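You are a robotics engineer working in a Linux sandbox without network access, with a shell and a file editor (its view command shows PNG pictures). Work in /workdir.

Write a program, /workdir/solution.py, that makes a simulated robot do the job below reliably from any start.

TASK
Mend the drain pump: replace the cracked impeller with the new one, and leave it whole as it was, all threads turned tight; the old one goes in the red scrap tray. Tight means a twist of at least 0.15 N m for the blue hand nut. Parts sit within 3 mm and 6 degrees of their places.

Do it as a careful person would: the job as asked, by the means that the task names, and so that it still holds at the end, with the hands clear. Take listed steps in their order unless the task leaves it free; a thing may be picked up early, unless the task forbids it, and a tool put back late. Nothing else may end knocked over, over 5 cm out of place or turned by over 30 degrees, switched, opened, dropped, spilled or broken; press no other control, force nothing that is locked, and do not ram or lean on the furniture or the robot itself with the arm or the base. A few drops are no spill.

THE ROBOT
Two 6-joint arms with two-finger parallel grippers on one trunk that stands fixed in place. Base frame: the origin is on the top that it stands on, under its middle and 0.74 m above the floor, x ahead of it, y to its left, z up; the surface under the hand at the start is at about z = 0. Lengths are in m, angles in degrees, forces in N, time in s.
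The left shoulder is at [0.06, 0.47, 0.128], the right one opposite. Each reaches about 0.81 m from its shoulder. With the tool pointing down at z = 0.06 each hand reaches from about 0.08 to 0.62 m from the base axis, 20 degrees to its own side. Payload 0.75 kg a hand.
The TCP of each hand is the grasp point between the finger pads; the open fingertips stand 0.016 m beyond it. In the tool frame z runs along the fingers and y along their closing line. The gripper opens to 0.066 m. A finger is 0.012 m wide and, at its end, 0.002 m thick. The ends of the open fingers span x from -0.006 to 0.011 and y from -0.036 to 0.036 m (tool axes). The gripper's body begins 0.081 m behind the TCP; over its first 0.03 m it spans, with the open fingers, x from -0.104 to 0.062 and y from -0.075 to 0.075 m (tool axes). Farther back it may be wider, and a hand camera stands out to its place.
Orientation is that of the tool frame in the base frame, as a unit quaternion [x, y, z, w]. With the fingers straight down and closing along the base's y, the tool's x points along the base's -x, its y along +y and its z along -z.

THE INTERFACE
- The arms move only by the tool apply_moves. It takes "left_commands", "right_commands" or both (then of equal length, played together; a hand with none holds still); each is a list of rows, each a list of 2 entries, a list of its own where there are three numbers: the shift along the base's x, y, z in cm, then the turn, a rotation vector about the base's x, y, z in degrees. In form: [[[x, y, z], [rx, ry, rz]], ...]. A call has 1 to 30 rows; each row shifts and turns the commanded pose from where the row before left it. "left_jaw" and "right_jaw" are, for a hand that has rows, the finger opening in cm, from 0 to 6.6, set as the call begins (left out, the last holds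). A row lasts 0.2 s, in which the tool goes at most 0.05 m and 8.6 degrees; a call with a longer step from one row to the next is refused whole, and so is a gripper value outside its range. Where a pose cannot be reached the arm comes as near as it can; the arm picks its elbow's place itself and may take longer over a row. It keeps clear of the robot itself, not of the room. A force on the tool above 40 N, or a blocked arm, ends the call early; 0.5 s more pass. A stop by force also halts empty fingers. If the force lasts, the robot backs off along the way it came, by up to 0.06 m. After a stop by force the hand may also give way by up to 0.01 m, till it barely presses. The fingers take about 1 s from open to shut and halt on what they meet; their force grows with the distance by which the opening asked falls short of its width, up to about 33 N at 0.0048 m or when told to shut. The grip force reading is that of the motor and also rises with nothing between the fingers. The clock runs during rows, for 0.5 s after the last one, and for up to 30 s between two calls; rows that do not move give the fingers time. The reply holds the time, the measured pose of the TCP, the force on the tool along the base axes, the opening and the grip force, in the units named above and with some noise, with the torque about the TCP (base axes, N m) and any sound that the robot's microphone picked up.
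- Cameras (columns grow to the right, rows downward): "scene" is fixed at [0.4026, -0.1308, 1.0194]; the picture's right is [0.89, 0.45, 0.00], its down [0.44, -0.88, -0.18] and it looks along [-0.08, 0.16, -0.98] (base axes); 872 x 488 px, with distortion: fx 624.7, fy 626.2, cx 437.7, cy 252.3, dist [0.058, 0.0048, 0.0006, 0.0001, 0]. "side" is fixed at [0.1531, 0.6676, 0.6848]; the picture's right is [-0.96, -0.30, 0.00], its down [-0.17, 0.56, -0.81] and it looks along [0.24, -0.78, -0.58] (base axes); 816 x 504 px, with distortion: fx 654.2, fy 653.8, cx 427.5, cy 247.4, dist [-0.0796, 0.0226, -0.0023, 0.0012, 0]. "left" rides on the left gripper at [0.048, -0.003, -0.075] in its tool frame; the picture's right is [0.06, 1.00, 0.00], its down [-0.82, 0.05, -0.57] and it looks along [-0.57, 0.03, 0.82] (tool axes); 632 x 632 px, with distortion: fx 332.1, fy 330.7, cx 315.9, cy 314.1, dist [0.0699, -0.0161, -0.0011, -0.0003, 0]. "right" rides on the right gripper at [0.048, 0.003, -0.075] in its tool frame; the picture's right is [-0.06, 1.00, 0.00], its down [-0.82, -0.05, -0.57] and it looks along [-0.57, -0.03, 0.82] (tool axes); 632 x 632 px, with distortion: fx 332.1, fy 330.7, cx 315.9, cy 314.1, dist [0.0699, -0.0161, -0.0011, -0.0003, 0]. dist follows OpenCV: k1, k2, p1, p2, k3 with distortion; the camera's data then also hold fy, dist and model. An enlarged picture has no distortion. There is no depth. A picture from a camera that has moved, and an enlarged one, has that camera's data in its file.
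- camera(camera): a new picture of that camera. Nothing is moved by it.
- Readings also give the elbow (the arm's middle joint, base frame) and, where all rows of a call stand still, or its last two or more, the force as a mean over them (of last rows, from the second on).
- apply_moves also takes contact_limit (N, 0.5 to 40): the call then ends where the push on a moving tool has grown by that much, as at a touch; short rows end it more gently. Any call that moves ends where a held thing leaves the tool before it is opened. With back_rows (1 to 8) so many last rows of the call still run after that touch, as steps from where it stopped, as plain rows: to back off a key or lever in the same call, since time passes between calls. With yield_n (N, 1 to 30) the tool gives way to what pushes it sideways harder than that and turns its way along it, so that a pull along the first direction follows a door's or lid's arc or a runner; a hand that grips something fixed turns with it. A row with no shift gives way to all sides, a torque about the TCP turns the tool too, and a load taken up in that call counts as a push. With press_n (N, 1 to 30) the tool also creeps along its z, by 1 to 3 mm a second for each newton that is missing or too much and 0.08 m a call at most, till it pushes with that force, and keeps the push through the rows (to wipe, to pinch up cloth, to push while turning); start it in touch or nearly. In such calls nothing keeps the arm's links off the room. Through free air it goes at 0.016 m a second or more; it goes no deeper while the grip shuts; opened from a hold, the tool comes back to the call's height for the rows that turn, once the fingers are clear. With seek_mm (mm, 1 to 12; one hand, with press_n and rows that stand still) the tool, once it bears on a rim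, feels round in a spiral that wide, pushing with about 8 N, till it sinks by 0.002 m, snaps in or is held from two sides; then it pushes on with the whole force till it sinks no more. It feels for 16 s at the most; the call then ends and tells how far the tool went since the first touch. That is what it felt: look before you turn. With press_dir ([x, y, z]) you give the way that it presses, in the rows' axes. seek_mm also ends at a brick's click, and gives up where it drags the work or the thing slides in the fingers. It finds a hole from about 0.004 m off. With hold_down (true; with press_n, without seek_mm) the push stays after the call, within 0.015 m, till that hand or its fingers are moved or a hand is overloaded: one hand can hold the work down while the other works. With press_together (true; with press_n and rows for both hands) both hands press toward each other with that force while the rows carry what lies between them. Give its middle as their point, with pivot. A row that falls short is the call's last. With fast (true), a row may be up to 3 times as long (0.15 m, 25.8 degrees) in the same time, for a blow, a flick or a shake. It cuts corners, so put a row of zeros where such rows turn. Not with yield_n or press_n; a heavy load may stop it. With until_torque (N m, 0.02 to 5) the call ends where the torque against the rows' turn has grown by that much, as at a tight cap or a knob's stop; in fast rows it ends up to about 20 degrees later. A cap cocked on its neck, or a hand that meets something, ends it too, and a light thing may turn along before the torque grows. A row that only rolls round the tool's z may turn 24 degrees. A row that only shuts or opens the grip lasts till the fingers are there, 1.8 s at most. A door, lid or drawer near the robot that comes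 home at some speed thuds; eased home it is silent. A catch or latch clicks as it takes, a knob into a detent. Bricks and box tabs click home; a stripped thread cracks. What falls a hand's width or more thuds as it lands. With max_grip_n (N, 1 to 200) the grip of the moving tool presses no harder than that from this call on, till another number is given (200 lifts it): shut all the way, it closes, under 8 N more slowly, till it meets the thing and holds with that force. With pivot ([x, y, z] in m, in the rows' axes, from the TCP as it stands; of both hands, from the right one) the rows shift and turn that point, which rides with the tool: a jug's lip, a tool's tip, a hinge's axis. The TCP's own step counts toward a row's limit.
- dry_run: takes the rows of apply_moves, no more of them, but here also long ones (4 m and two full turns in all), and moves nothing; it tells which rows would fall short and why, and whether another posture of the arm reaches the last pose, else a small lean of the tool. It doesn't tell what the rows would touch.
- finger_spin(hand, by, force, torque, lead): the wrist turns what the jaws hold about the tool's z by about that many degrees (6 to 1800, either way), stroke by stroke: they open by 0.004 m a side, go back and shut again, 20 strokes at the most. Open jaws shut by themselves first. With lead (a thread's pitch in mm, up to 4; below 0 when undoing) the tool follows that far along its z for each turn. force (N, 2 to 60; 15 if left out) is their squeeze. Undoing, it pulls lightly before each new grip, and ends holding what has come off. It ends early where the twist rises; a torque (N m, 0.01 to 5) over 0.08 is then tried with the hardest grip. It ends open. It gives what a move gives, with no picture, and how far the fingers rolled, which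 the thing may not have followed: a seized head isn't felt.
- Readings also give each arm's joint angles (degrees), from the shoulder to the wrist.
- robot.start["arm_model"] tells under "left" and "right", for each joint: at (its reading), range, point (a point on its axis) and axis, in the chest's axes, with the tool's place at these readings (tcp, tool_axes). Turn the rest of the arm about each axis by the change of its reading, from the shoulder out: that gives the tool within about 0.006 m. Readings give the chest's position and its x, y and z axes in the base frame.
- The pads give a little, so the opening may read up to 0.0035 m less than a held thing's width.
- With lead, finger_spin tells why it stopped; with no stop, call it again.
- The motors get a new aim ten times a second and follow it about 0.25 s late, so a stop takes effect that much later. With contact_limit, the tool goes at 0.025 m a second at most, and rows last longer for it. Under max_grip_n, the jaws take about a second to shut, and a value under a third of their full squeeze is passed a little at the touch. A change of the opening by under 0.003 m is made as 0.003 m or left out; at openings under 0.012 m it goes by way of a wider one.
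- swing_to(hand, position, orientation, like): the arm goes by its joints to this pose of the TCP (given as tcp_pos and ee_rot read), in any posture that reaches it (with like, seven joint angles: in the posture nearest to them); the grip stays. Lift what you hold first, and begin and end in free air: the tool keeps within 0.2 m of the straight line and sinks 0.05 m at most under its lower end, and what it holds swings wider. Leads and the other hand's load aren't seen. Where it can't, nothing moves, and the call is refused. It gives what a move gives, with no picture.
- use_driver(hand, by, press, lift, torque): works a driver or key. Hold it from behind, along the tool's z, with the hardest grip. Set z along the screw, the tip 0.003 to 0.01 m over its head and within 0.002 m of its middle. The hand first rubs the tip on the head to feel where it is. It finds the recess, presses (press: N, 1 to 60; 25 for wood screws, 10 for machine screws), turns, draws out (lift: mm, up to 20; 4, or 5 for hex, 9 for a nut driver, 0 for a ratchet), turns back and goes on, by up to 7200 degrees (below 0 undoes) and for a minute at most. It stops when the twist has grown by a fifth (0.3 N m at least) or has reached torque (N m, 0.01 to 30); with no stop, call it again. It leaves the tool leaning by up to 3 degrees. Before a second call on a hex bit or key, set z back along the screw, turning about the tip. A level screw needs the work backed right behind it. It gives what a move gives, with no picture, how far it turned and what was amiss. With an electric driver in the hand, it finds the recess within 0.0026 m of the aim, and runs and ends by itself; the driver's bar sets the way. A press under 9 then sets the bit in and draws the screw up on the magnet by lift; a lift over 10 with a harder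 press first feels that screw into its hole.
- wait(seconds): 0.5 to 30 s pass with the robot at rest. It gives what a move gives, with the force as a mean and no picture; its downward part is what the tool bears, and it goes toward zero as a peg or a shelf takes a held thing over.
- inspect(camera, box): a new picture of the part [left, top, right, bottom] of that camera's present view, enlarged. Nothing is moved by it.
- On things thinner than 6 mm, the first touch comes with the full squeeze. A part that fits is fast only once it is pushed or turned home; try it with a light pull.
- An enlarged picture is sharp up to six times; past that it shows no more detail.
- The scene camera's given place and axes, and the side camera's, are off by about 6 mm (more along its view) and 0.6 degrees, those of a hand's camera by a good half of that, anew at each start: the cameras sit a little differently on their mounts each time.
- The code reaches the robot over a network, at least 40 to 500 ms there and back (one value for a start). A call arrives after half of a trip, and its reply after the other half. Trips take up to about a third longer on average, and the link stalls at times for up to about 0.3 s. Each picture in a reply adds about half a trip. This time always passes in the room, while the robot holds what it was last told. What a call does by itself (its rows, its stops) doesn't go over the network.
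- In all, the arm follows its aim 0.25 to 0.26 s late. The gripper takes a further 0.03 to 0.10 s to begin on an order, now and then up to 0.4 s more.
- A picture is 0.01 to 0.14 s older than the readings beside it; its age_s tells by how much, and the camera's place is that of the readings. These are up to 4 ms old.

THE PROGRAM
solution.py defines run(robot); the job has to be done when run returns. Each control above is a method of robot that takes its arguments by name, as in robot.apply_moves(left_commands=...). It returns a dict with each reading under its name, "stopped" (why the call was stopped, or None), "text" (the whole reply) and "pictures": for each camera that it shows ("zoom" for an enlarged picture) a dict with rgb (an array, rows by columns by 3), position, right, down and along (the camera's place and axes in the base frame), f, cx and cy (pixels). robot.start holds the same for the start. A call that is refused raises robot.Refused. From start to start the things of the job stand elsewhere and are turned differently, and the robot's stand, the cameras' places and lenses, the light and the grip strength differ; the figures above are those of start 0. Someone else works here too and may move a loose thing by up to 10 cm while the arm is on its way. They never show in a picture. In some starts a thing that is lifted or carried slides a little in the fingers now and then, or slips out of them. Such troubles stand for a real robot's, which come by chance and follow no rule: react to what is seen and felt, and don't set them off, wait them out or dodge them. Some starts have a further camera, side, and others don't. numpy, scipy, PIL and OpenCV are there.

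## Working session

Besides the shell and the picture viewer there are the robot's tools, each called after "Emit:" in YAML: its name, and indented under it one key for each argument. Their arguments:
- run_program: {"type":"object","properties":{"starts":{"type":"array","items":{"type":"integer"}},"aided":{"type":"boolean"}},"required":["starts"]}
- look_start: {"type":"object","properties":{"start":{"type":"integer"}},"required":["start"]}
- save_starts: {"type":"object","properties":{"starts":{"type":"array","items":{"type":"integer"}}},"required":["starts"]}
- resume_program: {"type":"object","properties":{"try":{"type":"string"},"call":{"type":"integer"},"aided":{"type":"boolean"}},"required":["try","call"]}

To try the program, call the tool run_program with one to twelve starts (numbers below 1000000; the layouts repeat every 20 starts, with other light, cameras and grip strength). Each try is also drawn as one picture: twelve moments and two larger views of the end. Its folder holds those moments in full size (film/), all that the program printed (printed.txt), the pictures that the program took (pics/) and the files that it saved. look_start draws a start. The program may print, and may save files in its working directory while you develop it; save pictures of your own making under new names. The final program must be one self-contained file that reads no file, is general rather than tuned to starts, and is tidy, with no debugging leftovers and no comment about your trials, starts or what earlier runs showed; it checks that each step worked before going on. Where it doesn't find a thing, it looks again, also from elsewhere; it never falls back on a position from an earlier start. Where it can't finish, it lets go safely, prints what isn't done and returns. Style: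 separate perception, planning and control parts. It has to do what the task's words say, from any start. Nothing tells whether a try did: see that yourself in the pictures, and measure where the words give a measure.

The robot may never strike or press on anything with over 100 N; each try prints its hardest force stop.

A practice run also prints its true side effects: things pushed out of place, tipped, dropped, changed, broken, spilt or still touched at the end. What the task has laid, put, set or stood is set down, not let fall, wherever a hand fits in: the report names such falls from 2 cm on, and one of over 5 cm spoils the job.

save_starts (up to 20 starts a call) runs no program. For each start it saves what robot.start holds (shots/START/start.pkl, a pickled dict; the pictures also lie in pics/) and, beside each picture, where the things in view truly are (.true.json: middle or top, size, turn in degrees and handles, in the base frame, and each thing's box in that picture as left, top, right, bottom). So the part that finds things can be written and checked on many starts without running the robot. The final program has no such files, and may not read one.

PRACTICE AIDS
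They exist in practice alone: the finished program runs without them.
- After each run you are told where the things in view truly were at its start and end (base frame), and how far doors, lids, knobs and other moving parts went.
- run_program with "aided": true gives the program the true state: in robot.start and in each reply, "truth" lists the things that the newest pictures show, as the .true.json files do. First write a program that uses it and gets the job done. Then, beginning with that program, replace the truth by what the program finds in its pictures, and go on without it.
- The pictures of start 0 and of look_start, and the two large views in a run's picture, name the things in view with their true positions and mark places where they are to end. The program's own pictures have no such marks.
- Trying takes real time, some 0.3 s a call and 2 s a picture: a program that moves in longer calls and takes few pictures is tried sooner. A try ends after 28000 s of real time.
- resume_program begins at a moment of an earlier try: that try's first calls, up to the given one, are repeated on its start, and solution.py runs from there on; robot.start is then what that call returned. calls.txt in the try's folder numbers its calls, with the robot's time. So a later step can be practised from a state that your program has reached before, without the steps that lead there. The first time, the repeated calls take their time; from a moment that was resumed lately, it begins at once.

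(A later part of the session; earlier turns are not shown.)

```bash
cd /workdir; cat runs/003*/printed.txt; ls runs/003*/pics | head
```

```text
/workdir/runs/003_start0 3.13.15 (main, Aug  5 2026, 12:25:43) [GCC 15.3.0]
[0 0 0] 1 t 0.9 pos [0.2675, 0.1136, 0.298] rv [0.8  0.46 0.  ] F [-1.3, 1.9, -2.1] [59.8, 14.0, 0.0, 58.0, 0.0, 109.0, 59.7] [] 0.78
time: 0.9
left_tcp_pos: [0.2675, 0.1136, 0.298]
left_ee_rot: [0.0, 1.0, 0.007, -0.004]
left_contact_force: [-1.3, 1.9, -2.1]
left_mean force: [-1.47, 2.1, -2.68]
left_wrist_torque: [-0.06, -0.07, -0.02]
left_gripper_width: 0.066
left_finger_force: 0.0
left_joint angles: [59.8, 14.0, 0.0, 58.0, 0.0, 109.0, 59.7]
left_elbow: [0.125, 0.3581, 0.405]
right_tcp_pos: [0.2701, -0.1047, 0.2985]
right_ee_rot: [0.0, 1.0, -0.006, -0.003]
right_contact_force: [-0.3, 0.1, -0.6]
right_mean force: [0.64, 0.03, 0.01]
right_wrist_torque: [0.04, 0.01, 0.0]
right_gripper_width: 0.066
right_finger_force: 0.0
right_joint angles: [60.1, 16.1, 0.0, 54.8, 0.0, 109.8, 60.0]
right_elbow: [0.13, -0.3479, 0.4]
left joints allow a turn about the tool's z of: [230.0, -110.0]
chest position: [-0.0, 0.0, 0.1279]
chest axes: [[1.0, 0.0, 0.0], [0.0, 1.0, 0.0], [0.0, 0.0, 1.0]]
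[0 0 0] 5 t 2.8 pos [0.2675, 0.1136, 0.2982] rv [0.8  0.46 0.  ] F [-1.6, 1.1, -2.0] [59.8, 14.0, 0.0, 57.9, 0.0, 109.0, 59.7] [] 1.19
[ 0  0 -8] 4 t 4.5 pos [0.2682, 0.1125, 0.2113] rv [ 1.83  1.03 -0.11] F [3.9, -7.2, 2.8] [59.8, 12.0, 0.0, 77.6, 0.0, 92.4, 59.7] [] 0.92
[0 0 0] 5 t 6.4 pos [0.2678, 0.1129, 0.2108] rv [ 1.83  1.03 -0.11] F [4.0, -7.0, 2.4] [59.8, 11.9, 0.0, 77.9, 0.0, 92.3, 59.7] [] 0.9
[0 0 0] 5 t 8.2 pos [0.2676, 0.1133, 0.2108] rv [ 1.83  1.03 -0.11] F [3.6, -6.0, 1.7] [59.8, 11.9, 0.0, 78.0, 0.0, 92.3, 59.7] [] 1.32
[0.1 0.  0. ] 1 t 9.3 pos [0.2675, 0.1134, 0.2109] rv [ 1.83  1.03 -0.11] F [1.5, -3.3, 0.3] [59.8, 11.8, 0.0, 78.0, 0.0, 92.3, 59.7] [] 0.57
[0.1 0.  0. ] 1 t 10.4 pos [0.2681, 0.1137, 0.2111] rv [ 1.83  1.03 -0.11] F [1.4, -3.7, 0.9] [59.7, 11.8, 0.0, 78.0, 0.0, 92.3, 59.6] [] 0.56
[0.1 0.  0. ] 1 t 11.4 pos [0.2689, 0.114, 0.2111] rv [ 1.83  1.03 -0.11] F [-0.4, 0.0, -2.4] [59.6, 11.8, 0.0, 78.0, 0.0, 92.3, 59.5] [] 0.56
[0.1 0.  0. ] 1 t 12.5 pos [0.2697, 0.1143, 0.2118] rv [ 1.72  0.92 -0.11] F [-1.3, 0.9, -2.9] [59.5, 11.8, 0.0, 77.9, 0.0, 92.3, 59.4] [] 0.93
[0.1 0.  0. ] 1 t 13.6 pos [0.2703, 0.1149, 0.2118] rv [ 1.72  0.92 -0.11] F [-0.4, -0.3, -1.5] [59.4, 11.8, 0.0, 77.9, 0.0, 92.3, 59.3] [] 0.61
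[0.1 0.  0. ] 1 t 14.7 pos [0.2711, 0.1151, 0.2123] rv [ 1.6   0.92 -0.11] F [-2.5, 2.7, -2.8] [59.3, 11.8, 0.0, 77.8, 0.0, 92.3, 59.1] [] 0.57
[-0.1  0.   0. ] 1 t 15.9 pos [0.2715, 0.1151, 0.2128] rv [ 1.49  0.92 -0.11] F [0.0, -0.8, -0.3] [59.2, 11.7, 0.0, 77.8, 0.0, 92.3, 59.1] [] 0.64
[-0.1  0.   0. ] 1 t 16.9 pos [0.2714, 0.1152, 0.2128] rv [ 1.49  0.8  -0.11] F [0.6, -0.4, -2.6] [59.2, 11.7, 0.0, 77.7, 0.0, 92.3, 59.1] [] 0.55
[-0.1  0.   0. ] 1 t 18.0 pos [0.2714, 0.1151, 0.2129] rv [ 1.49  0.8  -0.11] F [1.4, -2.5, 0.1] [59.2, 11.7, 0.0, 77.7, 0.0, 92.3, 59.1] [] 0.93
[-0.1  0.   0. ] 1 t 19.0 pos [0.2707, 0.1149, 0.2131] rv [1.49 0.8  0.  ] F [3.2, -3.9, 0.7] [59.3, 11.7, 0.0, 77.7, 0.0, 92.3, 59.2] [] 0.59
[-0.1  0.   0. ] 1 t 20.2 pos [0.2703, 0.1144, 0.2131] rv [ 1.49  0.8  -0.11] F [4.8, -4.9, 2.0] [59.4, 11.7, 0.0, 77.8, 0.0, 92.3, 59.3] [] 0.64
[-0.1  0.   0. ] 1 t 21.3 pos [0.2685, 0.1139, 0.2129] rv [1.49 0.8  0.  ] F [4.0, -4.6, 2.1] [59.7, 11.6, 0.0, 77.8, 0.0, 92.3, 59.6] [] 0.56
[-0.1  0.   0. ] 1 t 22.4 pos [0.2683, 0.114, 0.2128] rv [1.49 0.8  0.  ] F [3.2, -4.8, 1.1] [59.7, 11.6, 0.0, 77.9, 0.0, 92.3, 59.6] [] 0.59
[-0.1  0.   0. ] 1 t 23.5 pos [0.2679, 0.1137, 0.2129] rv [1.49 0.8  0.  ] F [3.4, -5.3, 2.0] [59.7, 11.6, 0.0, 77.9, 0.0, 92.3, 59.7] [] 1.04
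[0.  0.1 0. ] 1 t 24.5 pos [0.2671, 0.1141, 0.2119] rv [1.72 0.92 0.  ] F [4.2, -7.1, 3.3] [59.8, 11.5, 0.0, 78.1, 0.0, 92.3, 59.8] [] 0.55
[0.  0.1 0. ] 1 t 25.5 pos [0.2669, 0.1142, 0.2112] rv [1.72 0.92 0.  ] F [4.7, -5.9, 2.1] [59.8, 11.5, 0.0, 78.3, 0.0, 92.1, 59.8] [] 0.57
[0.  0.1 0. ] 1 t 26.6 pos [0.2665, 0.1148, 0.211] rv [1.83 1.03 0.  ] F [4.1, -7.6, 2.6] [59.8, 11.5, 0.0, 78.5, 0.0, 92.1, 59.8] [] 0.6
[0.  0.1 0. ] 1 t 27.8 pos [0.2659, 0.1161, 0.2111] rv [1.83 1.03 0.  ] F [3.9, -7.7, 2.8] [59.8, 11.2, 0.0, 78.8, 0.0, 92.0, 59.7] [] 0.58
[0.  0.1 0. ] 1 t 28.8 pos [0.2659, 0.1163, 0.2111] rv [1.83 1.03 0.  ] F [3.6, -7.6, 2.1] [59.8, 11.2, 0.0, 78.9, 0.0, 92.0, 59.7] [] 0.96
[0.  0.1 0. ] 1 t 29.9 pos [0.2662, 0.1178, 0.2107] rv [ 1.72  1.03 -0.11] F [4.0, -7.1, 3.2] [59.7, 10.9, 0.0, 79.4, 0.0, 91.8, 59.5] [] 0.57
[ 0.  -0.1  0. ] 1 t 31.0 pos [0.2661, 0.118, 0.2107] rv [ 1.72  1.03 -0.11] F [2.8, -4.4, 0.7] [59.7, 10.8, 0.0, 79.4, 0.0, 91.8, 59.5] [] 0.58
[ 0.  -0.1  0. ] 1 t 32.1 pos [0.2661, 0.1181, 0.2109] rv [1.72 1.03 0.  ] F [1.6, -1.5, -0.4] [59.7, 10.8, 0.0, 79.4, 0.0, 91.8, 59.5] [] 0.57
[ 0.  -0.1  0. ] 1 t 33.2 pos [0.2661, 0.1181, 0.2111] rv [ 1.72  0.92 -0.11] F [0.2, 1.2, -3.5] [59.7, 10.8, 0.0, 79.4, 0.0, 91.8, 59.5] [] 0.56
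[ 0.  -0.1  0. ] 1 t 34.2 pos [0.2663, 0.1179, 0.2114] rv [ 1.6   0.92 -0.11] F [-1.2, 0.9, -3.1] [59.7, 10.8, 0.0, 79.4, 0.0, 91.8, 59.5] [] 0.83
[ 0.  -0.1  0. ] 1 t 35.3 pos [0.2658, 0.1175, 0.2118] rv [1.6  0.92 0.  ] F [-0.8, 3.2, -3.3] [59.8, 10.7, 0.0, 79.3, 0.0, 91.8, 59.7] [] 0.62
[ 0.  -0.1  0. ] 1 t 36.4 pos [0.2654, 0.1166, 0.2138] rv [1.38 0.8  0.  ] F [-1.8, 4.5, -4.1] [59.8, 10.7, 0.0, 78.9, 0.0, 91.9, 59.8] [] 0.6
[ 0.  -0.1  0. ] 1 t 37.4 pos [0.2652, 0.1156, 0.215] rv [1.26 0.69 0.  ] F [-2.5, 4.9, -3.3] [59.9, 10.7, 0.0, 78.7, 0.0, 92.0, 59.9] [] 0.54
[ 0.  -0.1  0. ] 1 t 38.5 pos [0.2648, 0.1152, 0.2154] rv [1.26 0.57 0.  ] F [-2.3, 4.7, -3.4] [60.0, 10.7, 0.0, 78.6, 0.0, 92.0, 60.0] [] 0.58
[0.  0.  0.1] 1 t 39.6 pos [0.265, 0.1149, 0.2168] rv [1.15 0.57 0.  ] F [-2.9, 6.3, -4.5] [60.0, 10.7, 0.0, 78.4, 0.0, 92.2, 60.0] [] 1.1
[0.  0.  0.1] 1 t 40.7 pos [0.2648, 0.1144, 0.2188] rv [1.03 0.57 0.  ] F [-1.9, 5.7, -3.9] [60.0, 10.7, 0.0, 78.0, 0.0, 92.5, 60.0] [] 0.59
[0.  0.  0.1] 1 t 41.8 pos [0.2649, 0.1142, 0.2191] rv [1.03 0.46 0.  ] F [-2.9, 5.1, -3.3] [60.0, 10.7, 0.0, 77.9, 0.0, 92.5, 60.0] [] 0.58
[0.  0.  0.1] 1 t 42.8 pos [0.2651, 0.114, 0.2215] rv [0.92 0.46 0.  ] F [-2.6, 5.3, -4.7] [60.1, 10.7, 0.0, 77.4, 0.0, 92.9, 60.0] [] 0.54
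[0.  0.  0.1] 1 t 43.9 pos [0.265, 0.114, 0.2219] rv [0.92 0.46 0.  ] F [-2.3, 4.5, -4.2] [60.1, 10.8, 0.0, 77.3, 0.0, 93.0, 60.0] [] 0.58
[0.  0.  0.1] 1 t 45.1 pos [0.265, 0.1141, 0.2233] rv [0.8  0.34 0.  ] F [-2.8, 5.8, -3.8] [60.1, 10.8, 0.0, 77.1, 0.0, 93.1, 60.0] [] 0.86
[ 0.   0.  -0.1] 1 t 46.2 pos [0.2651, 0.1139, 0.2236] rv [0.8  0.34 0.  ] F [-2.0, 3.4, -2.4] [60.1, 10.8, 0.0, 77.0, 0.0, 93.2, 60.0] [] 0.57
[ 0.   0.  -0.1] 1 t 47.3 pos [0.2651, 0.1138, 0.2237] rv [0.8  0.34 0.  ] F [-0.7, 2.5, -0.7] [60.1, 10.8, 0.0, 77.0, 0.0, 93.2, 60.0] [] 0.61
[ 0.   0.  -0.1] 1 t 48.4 pos [0.2654, 0.113, 0.224] rv [0.69 0.34 0.  ] F [-0.2, 0.1, 0.7] [60.1, 10.8, 0.0, 76.9, 0.0, 93.0, 60.0] [] 0.6
[ 0.   0.  -0.1] 1 t 49.5 pos [0.2654, 0.1129, 0.2238] rv [ 0.69  0.34 -0.11] F [0.0, 0.5, 1.3] [60.1, 10.8, 0.0, 77.0, 0.0, 93.0, 60.0] [] 0.59
[ 0.   0.  -0.1] 1 t 50.5 pos [0.2657, 0.1125, 0.2231] rv [ 0.46  0.23 -0.11] F [2.2, -2.0, 3.7] [60.1, 10.8, 0.0, 77.0, 0.0, 92.8, 60.0] [] 0.91
[ 0.   0.  -0.1] 1 t 51.6 pos [0.2656, 0.1126, 0.2213] rv [ 0.57  0.34 -0.11] F [2.5, -3.1, 2.7] [60.1, 10.8, 0.0, 77.4, 0.0, 92.5, 60.0] [] 0.56
[ 0.   0.  -0.1] 1 t 52.7 pos [0.2657, 0.1123, 0.221] rv [ 0.46  0.23 -0.11] F [1.8, -2.4, 3.3] [60.1, 10.8, 0.0, 77.4, 0.0, 92.4, 60.0] [] 0.55
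[ 0.   0.  -0.1] 1 t 53.9 pos [0.2657, 0.1118, 0.2203] rv [ 0.46  0.23 -0.11] F [1.2, -1.8, 2.7] [60.1, 10.8, 0.0, 77.6, 0.0, 92.1, 60.0] [] 0.63
{'stopped': None, 'text': 'left hand would fall short: row 1 (row 1: the arm would meet the other arm; short by 0.21 m and 0.0 degrees; no clear posture reaches the last pose from here)', 'left hand would fall short': 'row 1 (row 1: the arm would meet the other arm; short by 0.21 m and 0.0 degrees; no clear posture reaches the last pose from here)', 'pictures': {}}
000_left.json
000_left.png
000_right.json
000_right.png
000_scene.json
000_scene.png
000_side.json
000_side.png
```

```bash
mkdir -p /workdir/dev; cd /workdir; cat > dev/kin.py <<'EOF'
import numpy as np, pickle
from scipy.spatial.transform import Rotation as Rot
J=[0,1,3,4,5,6]
DOWN=np.diag([-1.,1,-1])
def rotv(v): return Rot.from_rotvec(v).as_matrix()
def logR(R): return Rot.from_matrix(R).as_rotvec()
def Rz(a): return rotv([0,0,np.radians(a)])
def pose(R,p):
    T=np.eye(4); T[:3,:3]=R; T[:3,3]=p; return T
def inv(T):
    return pose(T[:3,:3].T,-T[:3,:3].T@T[:3,3])
def ortho(R):
    u,_,v=np.linalg.svd(R); return u@v
class Kin:
    def __init__(s,start,side):
        m=start['arm_model'][side]; c=np.array([0,0,start['chest position'][2]])
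        s.q0=np.radians(np.array(m['at'])[J]); s.pt=np.array(m['point'])[J]+c
        s.ax=np.array(m['axis'])[J]; s.ax/=np.linalg.norm(s.ax,axis=1)[:,None]
        s.T0=pose(ortho(np.array(m['tool_axes']).T),np.array(m['tcp'])+c)
        s.lim=np.radians(np.array(m['range'])[J])
    def fk(s,q,jac=False):
        T=np.eye(4); A=[];P=[]
        for i in range(6):
            A.append(T[:3,:3]@s.ax[i]); P.append(T[:3,:3]@s.pt[i]+T[:3,3])
            R=rotv(s.ax[i]*(q[i]-s.q0[i])); T=T@pose(R,s.pt[i]-R@s.pt[i])
        T=T@s.T0
        if not jac: return T
        A=np.array(A);P=np.array(P)
        return T,np.vstack([np.cross(A,T[:3,3]-P).T,A.T])
    def ik(s,T,q):
        q=np.array(q,float)
        for _ in range(50):
            C,Jm=s.fk(q,True)
            e=np.r_[T[:3,3]-C[:3,3],logR(T[:3,:3]@C[:3,:3].T)]
            if np.abs(e).max()<1e-7: break
            d=np.linalg.solve(Jm.T@Jm+1e-6*np.eye(6),Jm.T@e)
            q+=d*min(1,0.3/np.abs(d).max())
        return q
class Arm:
    def __init__(s,robot,side,cmd=None):
        s.robot=robot; s.side=side; s.kin=Kin(robot.start,side); s.r=robot.start
        s.cmd=s.read() if cmd is None else cmd
        if cmd is None: s.cmd[:3,:3]=DOWN
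    def read(s):
        return pose(Rot.from_quat(s.r[s.side+'_ee_rot']).as_matrix(),s.r[s.side+'_tcp_pos'])
    def q(s): return np.radians(np.array(s.r[s.side+'_joint angles'])[J])
    def go(s,T,step=0.03,ang=8,jaw=None,hold=0,**k):
        d=T[:3,3]-s.cmd[:3,3]; w=np.degrees(logR(T[:3,:3]@s.cmd[:3,:3].T))
        n=int(max(1,np.ceil(np.linalg.norm(d)/step),np.ceil(np.linalg.norm(w)/ang)))
        rows=[[list(d*100/n),list(w/n)]]*n+[[[0,0,0],[0,0,0]]]*hold
        if jaw is not None: k[s.side+'_jaw']=jaw*100
        while rows:
            s.r=s.robot.apply_moves(**{s.side+'_commands':rows[:30]},**k); rows=rows[30:]
            if s.r['stopped']: print('STOP',s.r['stopped']); break
        s.cmd=T.copy()
        return s.r
def project(p,X):
    d=np.atleast_2d(X)-p['position']
    x=d@p['right'];y=d@p['down'];z=d@p['along']
    return np.c_[p['cx']+p['f']*x/z,p['cy']+p.get('fy',p['f'])*y/z]
EOF
cat > solution.py <<'EOF'
import sys; sys.path.insert(0,'/workdir/dev')
from kin import *
def run(robot):
    L=Arm(robot,'left'); R=Arm(robot,'right')
    R.go(pose(DOWN,[0.25,-0.3,0.3]))
    log=[]
    P=np.array([0.33,0.05,0.1])
    def snap(boxes,tag):
        for b in boxes:
            r=robot.inspect(camera='left',box=b); 
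            log.append(dict(tag=tag,pic=r['pictures']['zoom'],r={k:v for k,v in L.r.items() if k!='pictures'},cmd=L.cmd.copy()))
    for jaw in (0.066,0.045,0.027,0.0):
        L.go(L.cmd,jaw=jaw,hold=5)
        snap([[0,0,632,632]],'jaw')
    r=robot.camera(camera='left'); print(r.keys())
    for yaw,off in [(0,(0,0,0.10)),(0,(0,0,0.075)),(0,(0,0.066,0.07)),(0,(0,-0.066,0.07)),(45,(0,0,0.09)),(90,(0,0,0.09)),(90,(0,0.06,0.075)),(-45,(0,0,0.09)),(-90,(0,0,0.09)),(-135,(0,0,0.09)),(-180,(0,0,0.09)),(-90,(0,0,0.09)),(0,(-0.06,0,0.06)),(0,(-0.1,0,0.02)),(0,(-0.1,0,0.1)),(0,(0,0,0.1))]:
        L.go(pose(Rz(yaw)@DOWN,P+off),jaw=0.066,hold=2)
        print(yaw,off,L.r['left_tcp_pos'],L.r['left_joint angles'])
        snap([[66,20,566,520]],'pump')
    pickle.dump(dict(start=robot.start,log=log),open('log.pkl','wb'))
EOF
```

```text
(no output)
```

Emit:
run_program:
  starts: [0]

```text
start 0: the program ran to its end; ended at 63 s after 42 calls; force stops 0; side effects: none; picture: runs/004_start0/film.png
truly, at the start (base frame, m): new impeller middle [0.47, -0.011, 0.014], turned -56.0 degrees; fluff sieve middle [0.33, 0.05, 0.103], turned -90.0 degrees; pump cover middle [0.33, 0.05, 0.121], turned -90.0 degrees; blue hand nut middle [0.33, 0.116, 0.113], turned -90.0 degrees; blue hand nut middle [0.33, -0.016, 0.113], turned -90.0 degrees; red scrap tray top [0.441, -0.142, 0.003], turned -90.0 degrees; red scrap tray middle [0.441, -0.142, 0.018], turned -90.0 degrees
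truly, at the end (base frame, m): new impeller middle [0.47, -0.011, 0.014], turned -56.0 degrees; fluff sieve middle [0.33, 0.05, 0.103], turned -90.0 degrees; pump cover middle [0.33, 0.05, 0.121], turned -90.0 degrees; blue hand nut middle [0.33, 0.116, 0.113], turned -90.0 degrees; blue hand nut middle [0.33, -0.016, 0.113], turned -90.0 degrees; red scrap tray top [0.441, -0.142, 0.003], turned -90.0 degrees; red scrap tray middle [0.441, -0.142, 0.018], turned -90.0 degrees; leaflet middle [0.687, 0.11, 0.133], turned -84.0 degrees
dict_keys(['stopped', 'text', 'taken', 'pictures'])
0 (0, 0, 0.1) [0.3252, 0.0528, 0.2003] [57.6, 29.8, 0.0, 52.3, 0.0, 98.9, 57.4]
0 (0, 0, 0.075) [0.3274, 0.0514, 0.1721] [57.5, 29.7, 0.0, 57.8, 0.0, 93.4, 57.3]
0 (0, 0.066, 0.07) [0.328, 0.115, 0.16] [52.9, 18.9, 0.0, 77.4, 0.2, 85.7, 52.7]
0 (0, -0.066, 0.07) [0.3302, -0.0132, 0.1681] [60.7, 53.6, 0.0, 14.9, 0.1, 112.2, 60.6]
45 (0, 0, 0.09) [0.3297, 0.0489, 0.1743] [57.5, 31.8, 0.0, 54.0, -0.3, 96.5, 101.8]
90 (0, 0, 0.09) [0.3291, 0.0503, 0.1749] [57.5, 31.7, 0.0, 54.0, -0.3, 96.8, 147.0]
90 (0, 0.06, 0.075) [0.3275, 0.1104, 0.1647] [53.5, 19.7, 0.0, 75.3, -0.3, 87.2, 143.4]
-45 (0, 0, 0.09) [0.3307, 0.0544, 0.1907] [56.9, 29.6, 0.0, 54.4, 0.0, 96.7, 12.1]
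-90 (0, 0, 0.09) [0.3294, 0.0534, 0.1908] [57.0, 29.7, 0.0, 54.3, 0.4, 96.8, -32.5]
-135 (0, 0, 0.09) [0.3291, 0.0536, 0.191] [57.0, 30.1, 0.0, 53.6, 0.4, 97.5, -77.6]
-180 (0, 0, 0.09) [0.3303, 0.0537, 0.191] [57.0, 30.1, 0.0, 53.5, 0.1, 97.5, -122.6]
-90 (0, 0, 0.09) [0.329, 0.0526, 0.1907] [57.0, 30.2, 0.0, 53.5, 0.4, 97.4, -33.1]
0 (-0.06, 0, 0.06) [0.2712, 0.0525, 0.1489] [63.1, 24.2, 0.0, 71.3, 0.0, 86.7, 63.1]
0 (-0.1, 0, 0.02) [0.2313, 0.0536, 0.1074] [67.6, 22.1, 0.0, 82.8, 0.1, 77.4, 67.6]
0 (-0.1, 0, 0.1) [0.2298, 0.0529, 0.184] [67.8, 20.3, 0.0, 70.7, 0.0, 91.8, 67.8]
0 (0, 0, 0.1) [0.3265, 0.0533, 0.2004] [57.4, 29.7, 0.0, 52.5, 0.0, 98.6, 57.3]
```

```bash
cd /workdir; cat > dev/mont.py <<'EOF'
import sys,cv2,numpy as np
def mont(ims,out,cols=4,size=400,labels=None):
    t=[]
    for i,im in enumerate(ims):
        if isinstance(im,str): lab=im.split('/')[-1][:-4]; im=cv2.imread(im)
        else: lab=str(i)
        if labels: lab=labels[i]
        h,w=im.shape[:2]; k=size/max(h,w); c=np.zeros((size,size,3),np.uint8)
        r=cv2.resize(im,(int(w*k),int(h*k)),interpolation=cv2.INTER_AREA); c[:r.shape[0],:r.shape[1]]=r
        cv2.putText(c,lab,(4,16),0,0.5,(0,255,255),1); t.append(c)
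    while len(t)%cols: t.append(np.zeros_like(t[0]))
    cv2.imwrite(out,np.vstack([np.hstack(t[i:i+cols]) for i in range(0,len(t),cols)]))
if __name__=='__main__':
    mont(sys.argv[4:],sys.argv[1],int(sys.argv[2]),int(sys.argv[3]))
EOF
python3 dev/mont.py v/m.png 5 380 runs/004_start0/pics/*zoom.png; cat runs/004_start0/pics/001_zoom.json
```

```text
cat: runs/004_start0/pics/001_zoom.json: No such file or directory
```

View /workdir/v/m.png

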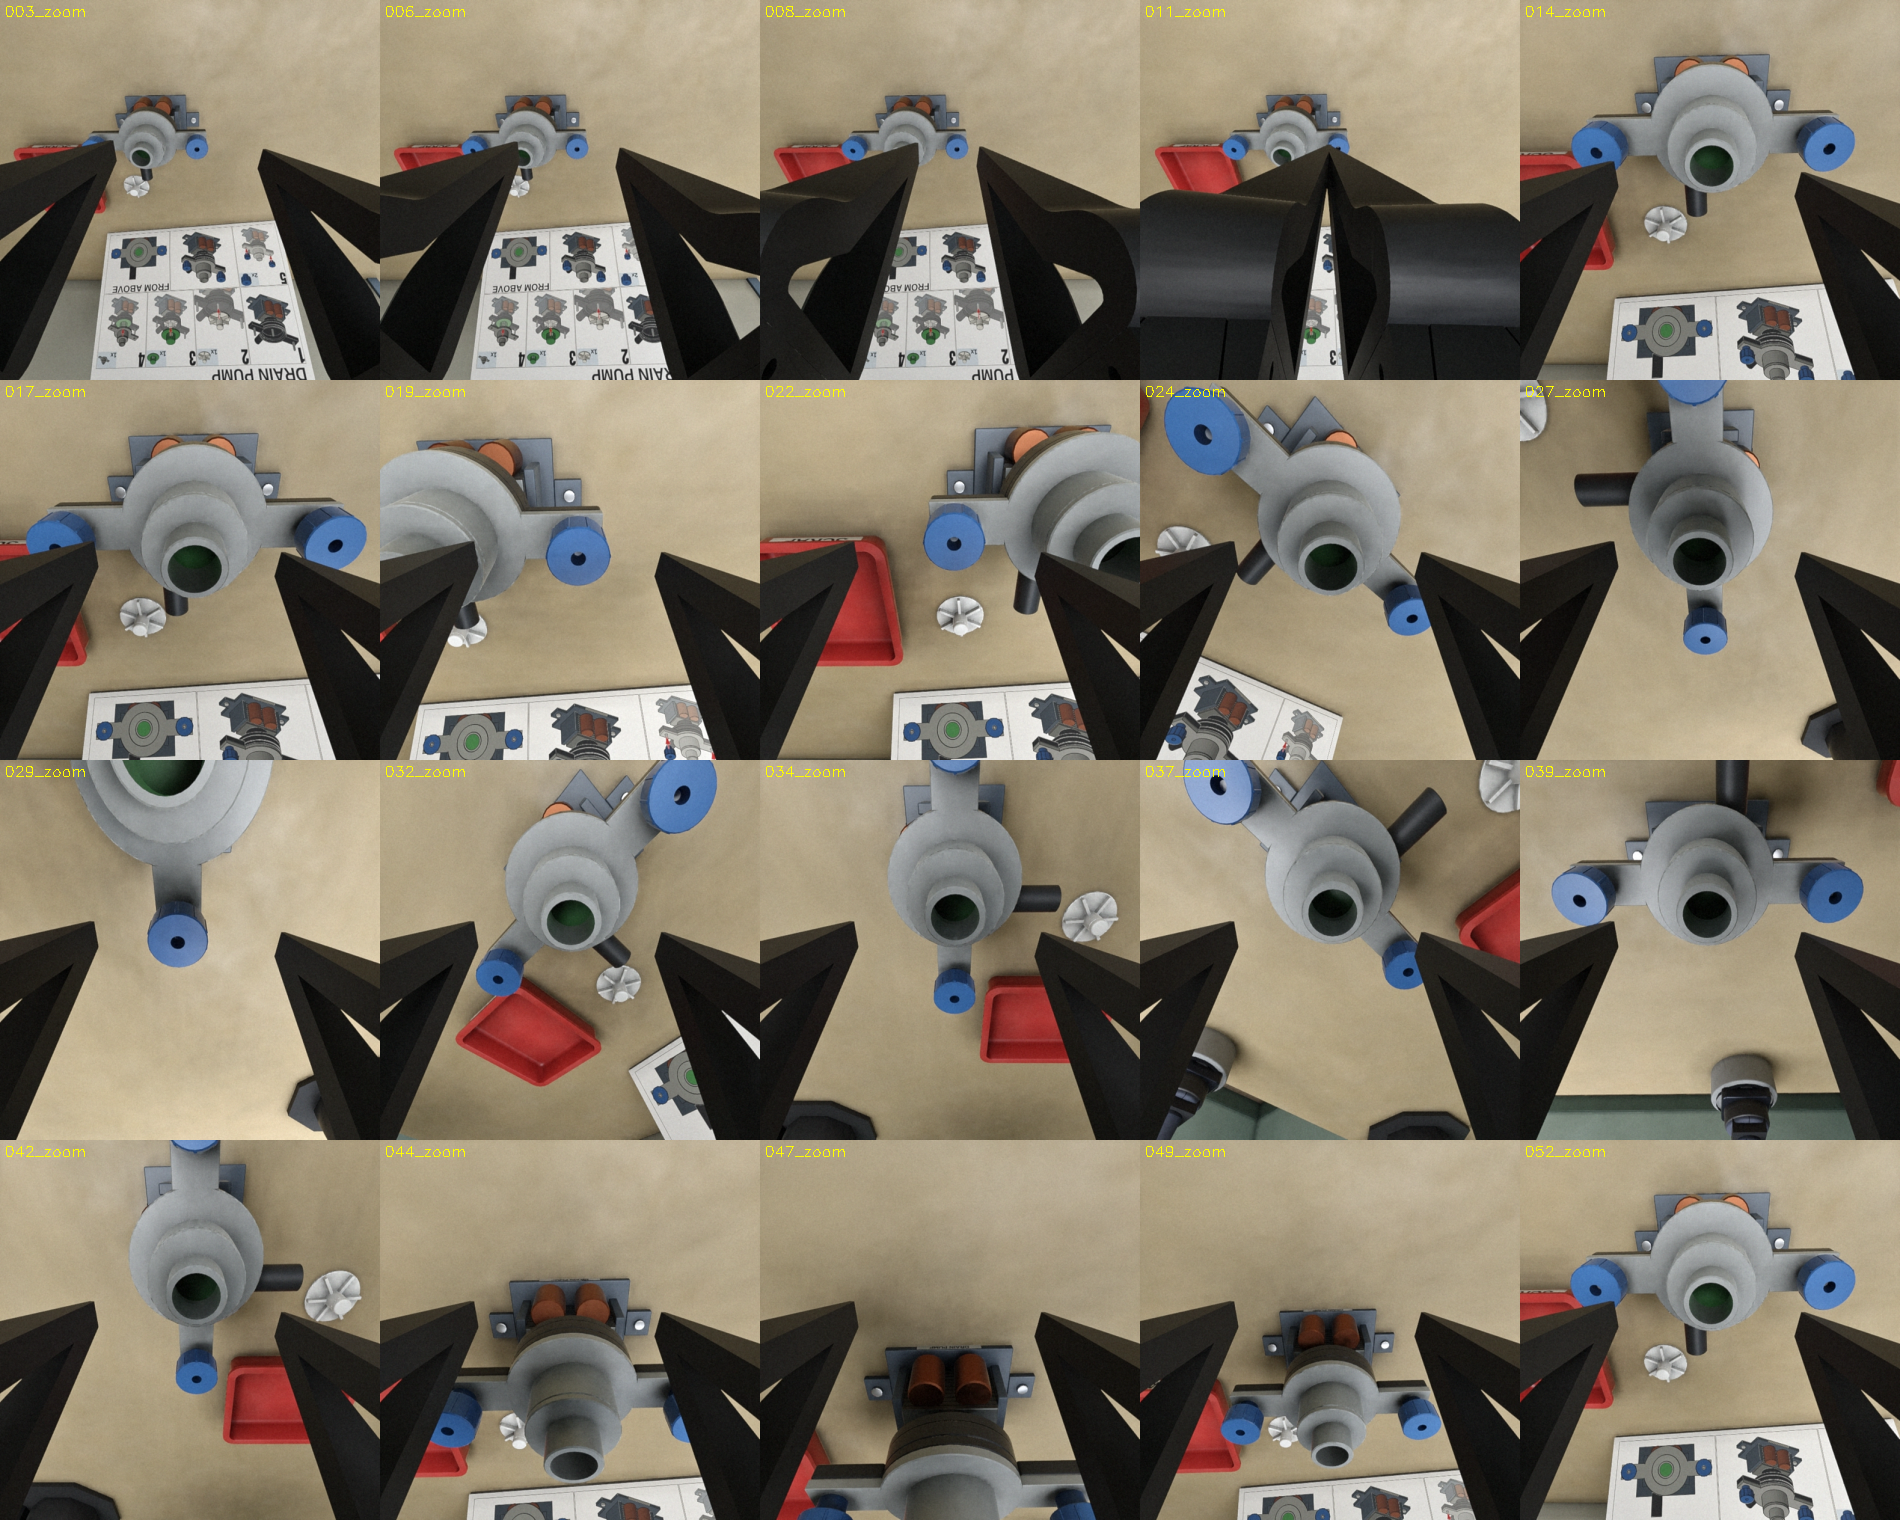

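```bash
cd /workdir; P=runs/004_start0/pics; python3 dev/mont.py v/m.png 2 800 $P/017_zoom.png $P/019_zoom.png $P/044_zoom.png $P/047_zoom.png
```

```text
(no output)
```

View /workdir/v/m.png

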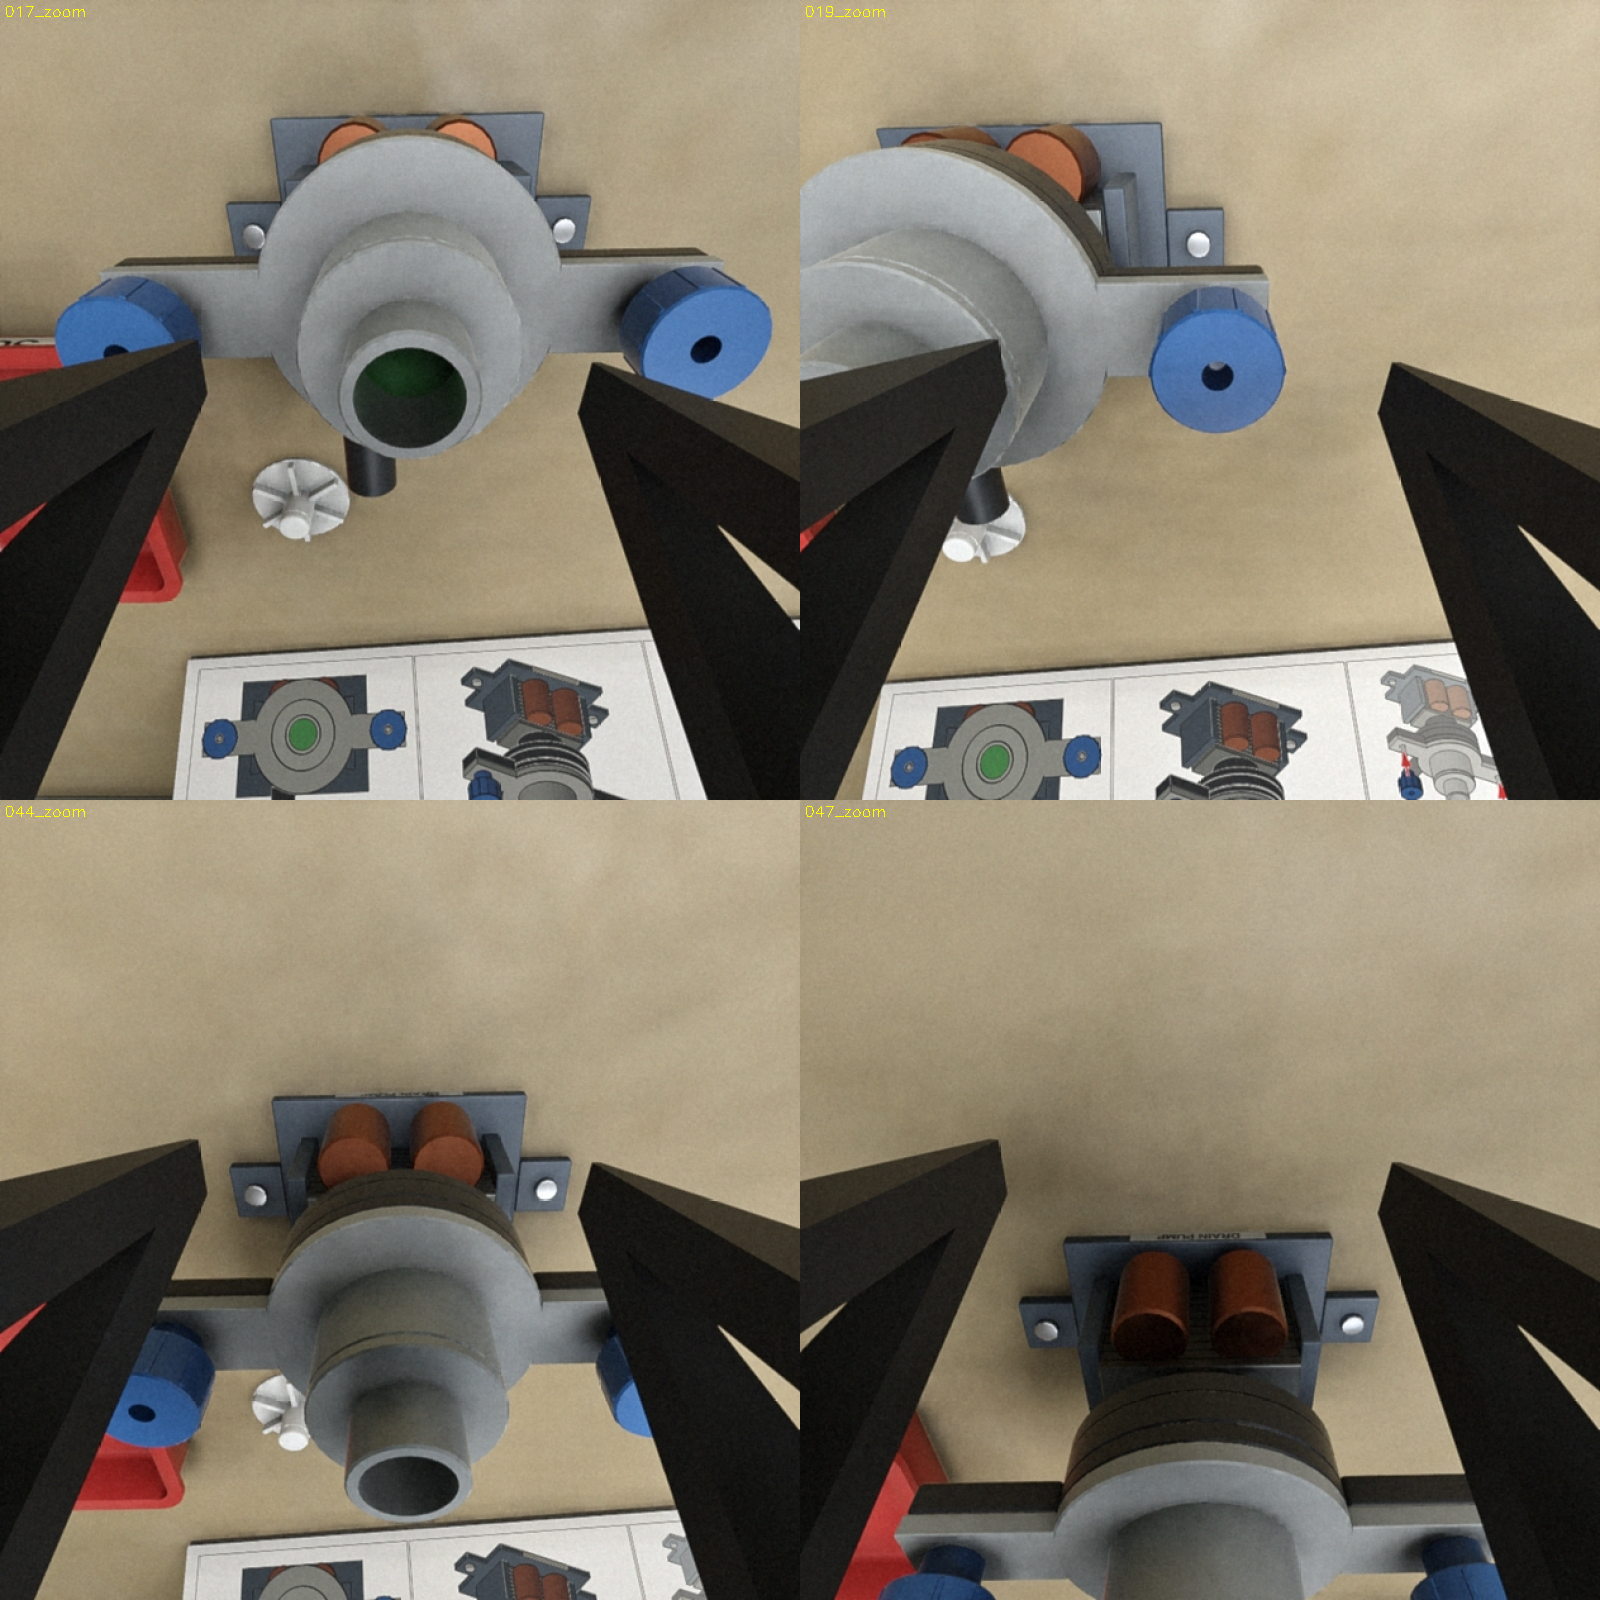

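```bash
cd /workdir; cat > dev/fit.py <<'EOF'
import numpy as np, cv2
from kin import rotv,logR,pose,inv,ortho
MM=1e-3
class Cyl:
    def __init__(s,r,z0,z1,x=0,y=0,hole=0,edges='tbsh',n=None):
        s.r,s.z0,s.z1,s.x,s.y,s.hole=[v*MM for v in (r,z0,z1,x,y,hole)]; s.edges=edges
        s.n=n or int(16+3*round(r)); s.ns=max(2,int(round((z1-z0)/3)))
    def samples(s,eye):
        P=[];D=[]
        for key,r,z in (('t',s.r,s.z1),('b',s.r,s.z0),('h',s.hole,s.z1)):
            if key in s.edges and r>0:
                a=(np.arange(s.n)+.5)*2*np.pi/s.n
                P.append(np.c_[s.x+r*np.cos(a),s.y+r*np.sin(a),np.full(s.n,z)]); D.append(np.c_[-np.sin(a),np.cos(a),0*a])
        if 's' in s.edges:
            d=np.hypot(eye[0]-s.x,eye[1]-s.y); a0=np.arctan2(eye[1]-s.y,eye[0]-s.x); da=np.arccos(min(s.r/d,1))
            z=s.z0+(np.arange(s.ns)+.5)/s.ns*(s.z1-s.z0)
            for a in (a0-da,a0+da):
                k=1 if d>s.r*1.05 else 0
                P.append(np.c_[np.full(s.ns,s.x+k*s.r*np.cos(a)),np.full(s.ns,s.y+k*s.r*np.sin(a)),z]); D.append(np.tile([0,0,1.],(s.ns,1)))
        if not P: return np.zeros((0,3)),np.zeros((0,3))
        return np.vstack(P),np.vstack(D)
    def holds(s,P,m):
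        r=np.hypot(P[:,0]-s.x,P[:,1]-s.y)
        return (r<s.r-m)&((r>s.hole+m)|(s.hole==0))&(P[:,2]>s.z0-m/3)&(P[:,2]<s.z1+m/3)
    def blocks(s,eye,P,m):
        d=P-eye; ox,oy=eye[0]-s.x,eye[1]-s.y
        a=d[:,0]**2+d[:,1]**2+1e-15; b=ox*d[:,0]+oy*d[:,1]
        def span(r):
            q=b*b-a*(ox*ox+oy*oy-r*r); w=np.sqrt(np.maximum(q,0))
            return (-b-w)/a,(-b+w)/a
        dz=np.where(np.abs(d[:,2])<1e-12,1e-12,d[:,2])
        u,v=(s.z0+m-eye[2])/dz,(s.z1-m-eye[2])/dz
        t0,t1=span(s.r-m)
        lo=np.maximum(np.maximum(t0,np.minimum(u,v)),0); hi=np.minimum(np.minimum(t1,np.maximum(u,v)),1)
        hit=lo<hi
        if s.hole:
            h0,h1=span(s.hole+m); hit&=~((h0<=lo)&(h1>=hi))
        return hit
class Box:
    def __init__(s,x0,x1,y0,y1,z0,z1,edges='tbs'):
        s.lo=np.array([x0,y0,z0])*MM; s.hi=np.array([x1,y1,z1])*MM; s.edges=edges
        s.n=[max(2,int(round(v/3))) for v in (x1-x0,y1-y0,z1-z0)]
    def samples(s,eye):
        P=[];D=[]; ends=(s.lo,s.hi)
        for ax in range(3):
            u,v=[k for k in range(3) if k!=ax]
            for i in (0,1):
                for j in (0,1):
                    if ('s' if ax==2 else 'bt'[j]) not in s.edges: continue
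                    n=s.n[ax]; p=np.zeros((n,3)); p[:,u]=ends[i][u]; p[:,v]=ends[j][v]
                    p[:,ax]=s.lo[ax]+(np.arange(n)+.5)/n*(s.hi[ax]-s.lo[ax])
                    P.append(p); D.append(np.tile(np.eye(3)[ax],(n,1)))
        if not P: return np.zeros((0,3)),np.zeros((0,3))
        return np.vstack(P),np.vstack(D)
    def holds(s,P,m):
        g=np.array([m,m,-m/3]); return ((P>s.lo+g)&(P<s.hi-g)).all(1)
    def blocks(s,eye,P,m):
        d=P-eye; d=np.where(np.abs(d)<1e-12,1e-12,d)
        u,v=(s.lo+m-eye)/d,(s.hi-m-eye)/d
        return np.maximum(np.minimum(u,v).max(1),0)<np.minimum(np.maximum(u,v).min(1),1)
def apply(T,P): return P@T[:3,:3].T+T[:3,3]
def outline(solids,T):
    eye=inv(T)[:3,3]
    S=[s.samples(eye) for s in solids]
    return np.vstack([a for a,b in S]),np.vstack([b for a,b in S]),np.concatenate([np.full(len(a),i) for i,(a,b) in enumerate(S)])
def visible(solids,T,P,others=()):
    eye=inv(T)[:3,3]; ok=np.ones(len(P),bool)
    for s in solids: ok&=~s.holds(P,3e-4)&~s.blocks(eye,P,1e-4)
    for sol,To in others:
        Ti=inv(To); Q=apply(Ti@T,P)
        for s in sol: ok&=~s.blocks(Ti[:3,3],Q,-5e-4)
    return ok
class View:
    def __init__(s,p):
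        s.f=np.array([p['f'],p.get('fy',p['f'])]); s.c=np.array([p['cx'],p['cy']])+OFF
        s.T=pose(ortho(np.array([p['right'],p['down'],p['along']]).T),p['position'])
        s.rgb=p['rgb']; s.h,s.w=s.rgb.shape[:2]
        s.img=cv2.GaussianBlur(np.sqrt(s.rgb.astype(np.float32)+8)*24,(0,0),0.8)
    def px(s,X): return X[:,:2]/np.maximum(X[:,2:],1e-4)*s.f+s.c
    def normals(s,X,D):
        t=s.px(X+1e-4*D)-s.px(X); t/=np.linalg.norm(t,axis=1)[:,None]+1e-12
        return np.c_[-t[:,1],t[:,0]]
    def inside(s,u,m=3): return (u[:,0]>m)&(u[:,0]<s.w-1-m)&(u[:,1]>m)&(u[:,1]<s.h-1-m)
    def find(s,u,n,reach):
        k=np.arange(-reach-2,reach+2.1,0.5); t=np.c_[n[:,1],-n[:,0]]
        prof=0
        for side in (-1.5,0,1.5):
            g=(u+side*t)[:,None,:]+k[None,:,None]*n[:,None,:]
            prof=prof+cv2.remap(s.img,g[...,0].astype(np.float32),g[...,1].astype(np.float32),cv2.INTER_CUBIC,borderMode=cv2.BORDER_REPLICATE)/3
        g=np.linalg.norm(prof[:,2:]-prof[:,:-2],axis=2); k=k[1:-1]
        a,b,c=g[:,:-2],g[:,1:-1],g[:,2:]; k=k[1:-1]
        peak=(b>a)&(b>=c)&(b>3)
        score=np.where(peak,np.sqrt(np.minimum(b,40))*np.exp(-0.5*(k/(0.6*reach))**2),0)
        j=score.argmax(1); i=np.arange(len(u)); a,b,c=a[i,j],b[i,j],c[i,j]
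        off=k[j]+0.25*(a-c)/np.minimum(a-2*b+c,-1e-6)
        return np.where(score[i,j]>0,off,0),np.where(score[i,j]>0,np.minimum(b/15,1),0)
OFF=np.array([-0.5,-0.5])
def nudge(T,x,c):
    R=rotv(x[3:]); return pose(R,c-R@c+x[:3])@T
def match(view,solids,T,reach,others=(),mask=None):
    P,D,idx=outline(solids,T); X=apply(T,P); u=view.px(X)
    ok=visible(solids,T,P,others)&view.inside(u)&(X[:,2]>0.02)
    if mask is not None:
        v=np.clip(np.round(u),0,[view.w-1,view.h-1]).astype(int); ok&=~mask[v[:,1],v[:,0]]
    sel=np.flatnonzero(ok); n=view.normals(X[sel],D[sel]@T[:3,:3].T)
    off,w=view.find(u[sel],n,reach)
    return sel,P[sel],u[sel]+off[:,None]*n,n,w,off
def fit(view,solids,T,reaches=(12,8,5,3,2,2),others=(),mask=None,sig=(0.02,0.1)):
    T0=T.copy()
    for reach in reaches:
        sel,P,u,n,w,off=match(view,solids,T,reach,others,mask)
        for _ in range(4):
            X=apply(T,P); c=X.mean(0); r=((u-view.px(X))*n).sum(1)
            g=np.c_[n*view.f/X[:,2:],-((view.px(X)-view.c)*n).sum(1)/X[:,2]]
            Jm=np.c_[g,np.cross(X-c,g)]; W=w/(1+(r/(0.2*reach))**2)**2
            H=Jm.T@(W[:,None]*Jm)+np.diag(np.repeat(1/np.array(sig)**2,3))
            T=nudge(T,np.linalg.solve(H,Jm.T@(W*r)),c)
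    return T,float(np.mean((np.abs(r)<1)&(w>0))),len(r)
def coarse(view,solids,T,reach=45,mask=None):
    P,D,idx=outline(solids,T); X=apply(T,P); u=view.px(X); ok=visible(solids,T,P)&view.inside(u,-reach)&(X[:,2]>0.02)
    n=view.normals(X[ok],D[ok]@T[:3,:3].T); u=np.round(u[ok]/2).astype(int)
    im=cv2.GaussianBlur(cv2.resize(view.img,None,fx=.5,fy=.5,interpolation=cv2.INTER_AREA),(0,0),1.2)
    gx,gy=cv2.Sobel(im,-1,1,0)/8,cv2.Sobel(im,-1,0,1)/8
    xx,xy,yy=(gx*gx).sum(2),(gx*gy).sum(2),(gy*gy).sum(2); t=xx+yy+60
    R=reach//2; pad=2*R+2
    A,B=np.pad((xx-yy)/t,pad),np.pad(2*xy/t,pad)
    S=np.zeros((2*R+1,2*R+1))
    for (x,y),(a,b) in zip(u+pad,n):
        S+=(a*a-b*b)*A[y-R:y+R+1,x-R:x+R+1]+2*a*b*B[y-R:y+R+1,x-R:x+R+1]
    j,i=np.unravel_index(S.argmax(),S.shape); d=2*np.array([i-R,j-R])
    c=X[ok].mean(0); c2=c+np.r_[d/view.f*c[2],0]
    w=np.cross(c,c2)/np.linalg.norm(c)/np.linalg.norm(c2)
    return pose(rotv(w),[0,0,0])@T
def draw(view,bodies,k=2,mask=None):
    im=cv2.resize(view.rgb[...,::-1],None,fx=k,fy=k,interpolation=cv2.INTER_CUBIC)
    for i,(solids,T) in enumerate(bodies):
        sel,P,u,n,w,off=match(view,solids,T,2,[b for j,b in enumerate(bodies) if j!=i],mask)
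        for p,o,ww in zip(view.px(apply(T,P)),off,w):
            cv2.circle(im,tuple(np.round(((p+.5)*k-.5)*16).astype(int)),20,(0,255,0) if ww>0 and abs(o)<0.7 else (0,0,255),-1,cv2.LINE_AA,4)
    return im
EOF
cat > dev/t1.py <<'EOF'
from fit import *; from kin import *; from mont import mont
D=pickle.load(open('/workdir/runs/004_start0/log.pkl','rb'))
log=[l for l in D['log'] if l['tag']=='pump']
def model(p):
    S=[Cyl(40,94,100),Box(-p['ew'],p['ew'],-79,79,94,100),Cyl(p['dr'],100,p['dz'],edges='ts'),Cyl(p['tr'],p['dz'],148,hole=p['th'])]
    for y in (-66,66): S+=[Cyl(p['nr'],p['nz'],126,y=y,hole=p['nh'],edges='th')]
    return S
p=dict(ew=12,dr=24,dz=130,tr=13.5,th=11,nr=13.5,nz=110,nh=3)
ims=[];Ts=[]
for l in log:
    v=View(l['pic']); T=inv(v.T)@pose(np.eye(3),[0.33,0.05,0]); S=model(p)
    T1=coarse(v,S,T,60); T2,q,n=fit(v,S,T1)
    E=inv(T2)@T; print(q,n,np.round(np.degrees(logR(E[:3,:3])),2),np.round((inv(T2)[:3,3]-inv(T)[:3,3])*1e3,1))
    ims.append(draw(v,[(S,T2)])); Ts.append(T2)
pickle.dump(Ts,open('Ts.pkl','wb'))
mont([ims[i] for i in (1,2,4,5,12,13)],'/workdir/v/m.png',3,660)
EOF
cd dev; python3 t1.py
```

```text
0.44752186588921283 686 [-0.37  1.56 -1.44] [ 6.1 -3.1 -2.2]
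0.3691376701966717 661 [-3.05 -0.28 -1.55] [1.5 0.2 2.3]
0.5083932853717026 417 [-1.31  1.55 -1.04] [ 3.2 -0.1 -2.5]
0.35944700460829493 434 [ 0.54 -0.36 -0.93] [-0.4 -4.8 -2.3]
0.37083993660855785 631 [-1.73 -0.3   0.2 ] [-0.9  1.6 -3.1]
0.441233140655106 519 [-2.32 -0.3  -1.45] [-0.8  0.8  0.6]
0.5036231884057971 276 [-1.83  0.87 -0.44] [-1.1  1.4 -3. ]
0.36524300441826213 679 [ 0.1  -0.96 -1.85] [-4.2 -3.8 -2. ]
0.4022140221402214 542 [-1.04  1.63 -1.69] [ 1.  -0.8  0. ]
0.33436532507739936 646 [-2.22  1.89 -0.85] [ 1.1 -1.5  0.8]
0.30903790087463556 686 [-1.    2.   -0.21] [ 1.2 -3.7  1.9]
0.41929499072356213 539 [-1.44  1.6  -2.08] [ 1.5 -0.4 -1.5]
0.5030211480362538 662 [-1.92 -0.24 -3.78] [-2.2  2.  -4.6]
0.7901785714285714 224 [-1.6   0.08 -4.56] [-0.4  3.7 -4.7]
0.4879154078549849 662 [-2.33 -0.4  -3.71] [-2.2  2.1 -4.1]
0.4046242774566474 692 [-3.71 -1.03 -1.28] [0.3 3.8 1.6]
```

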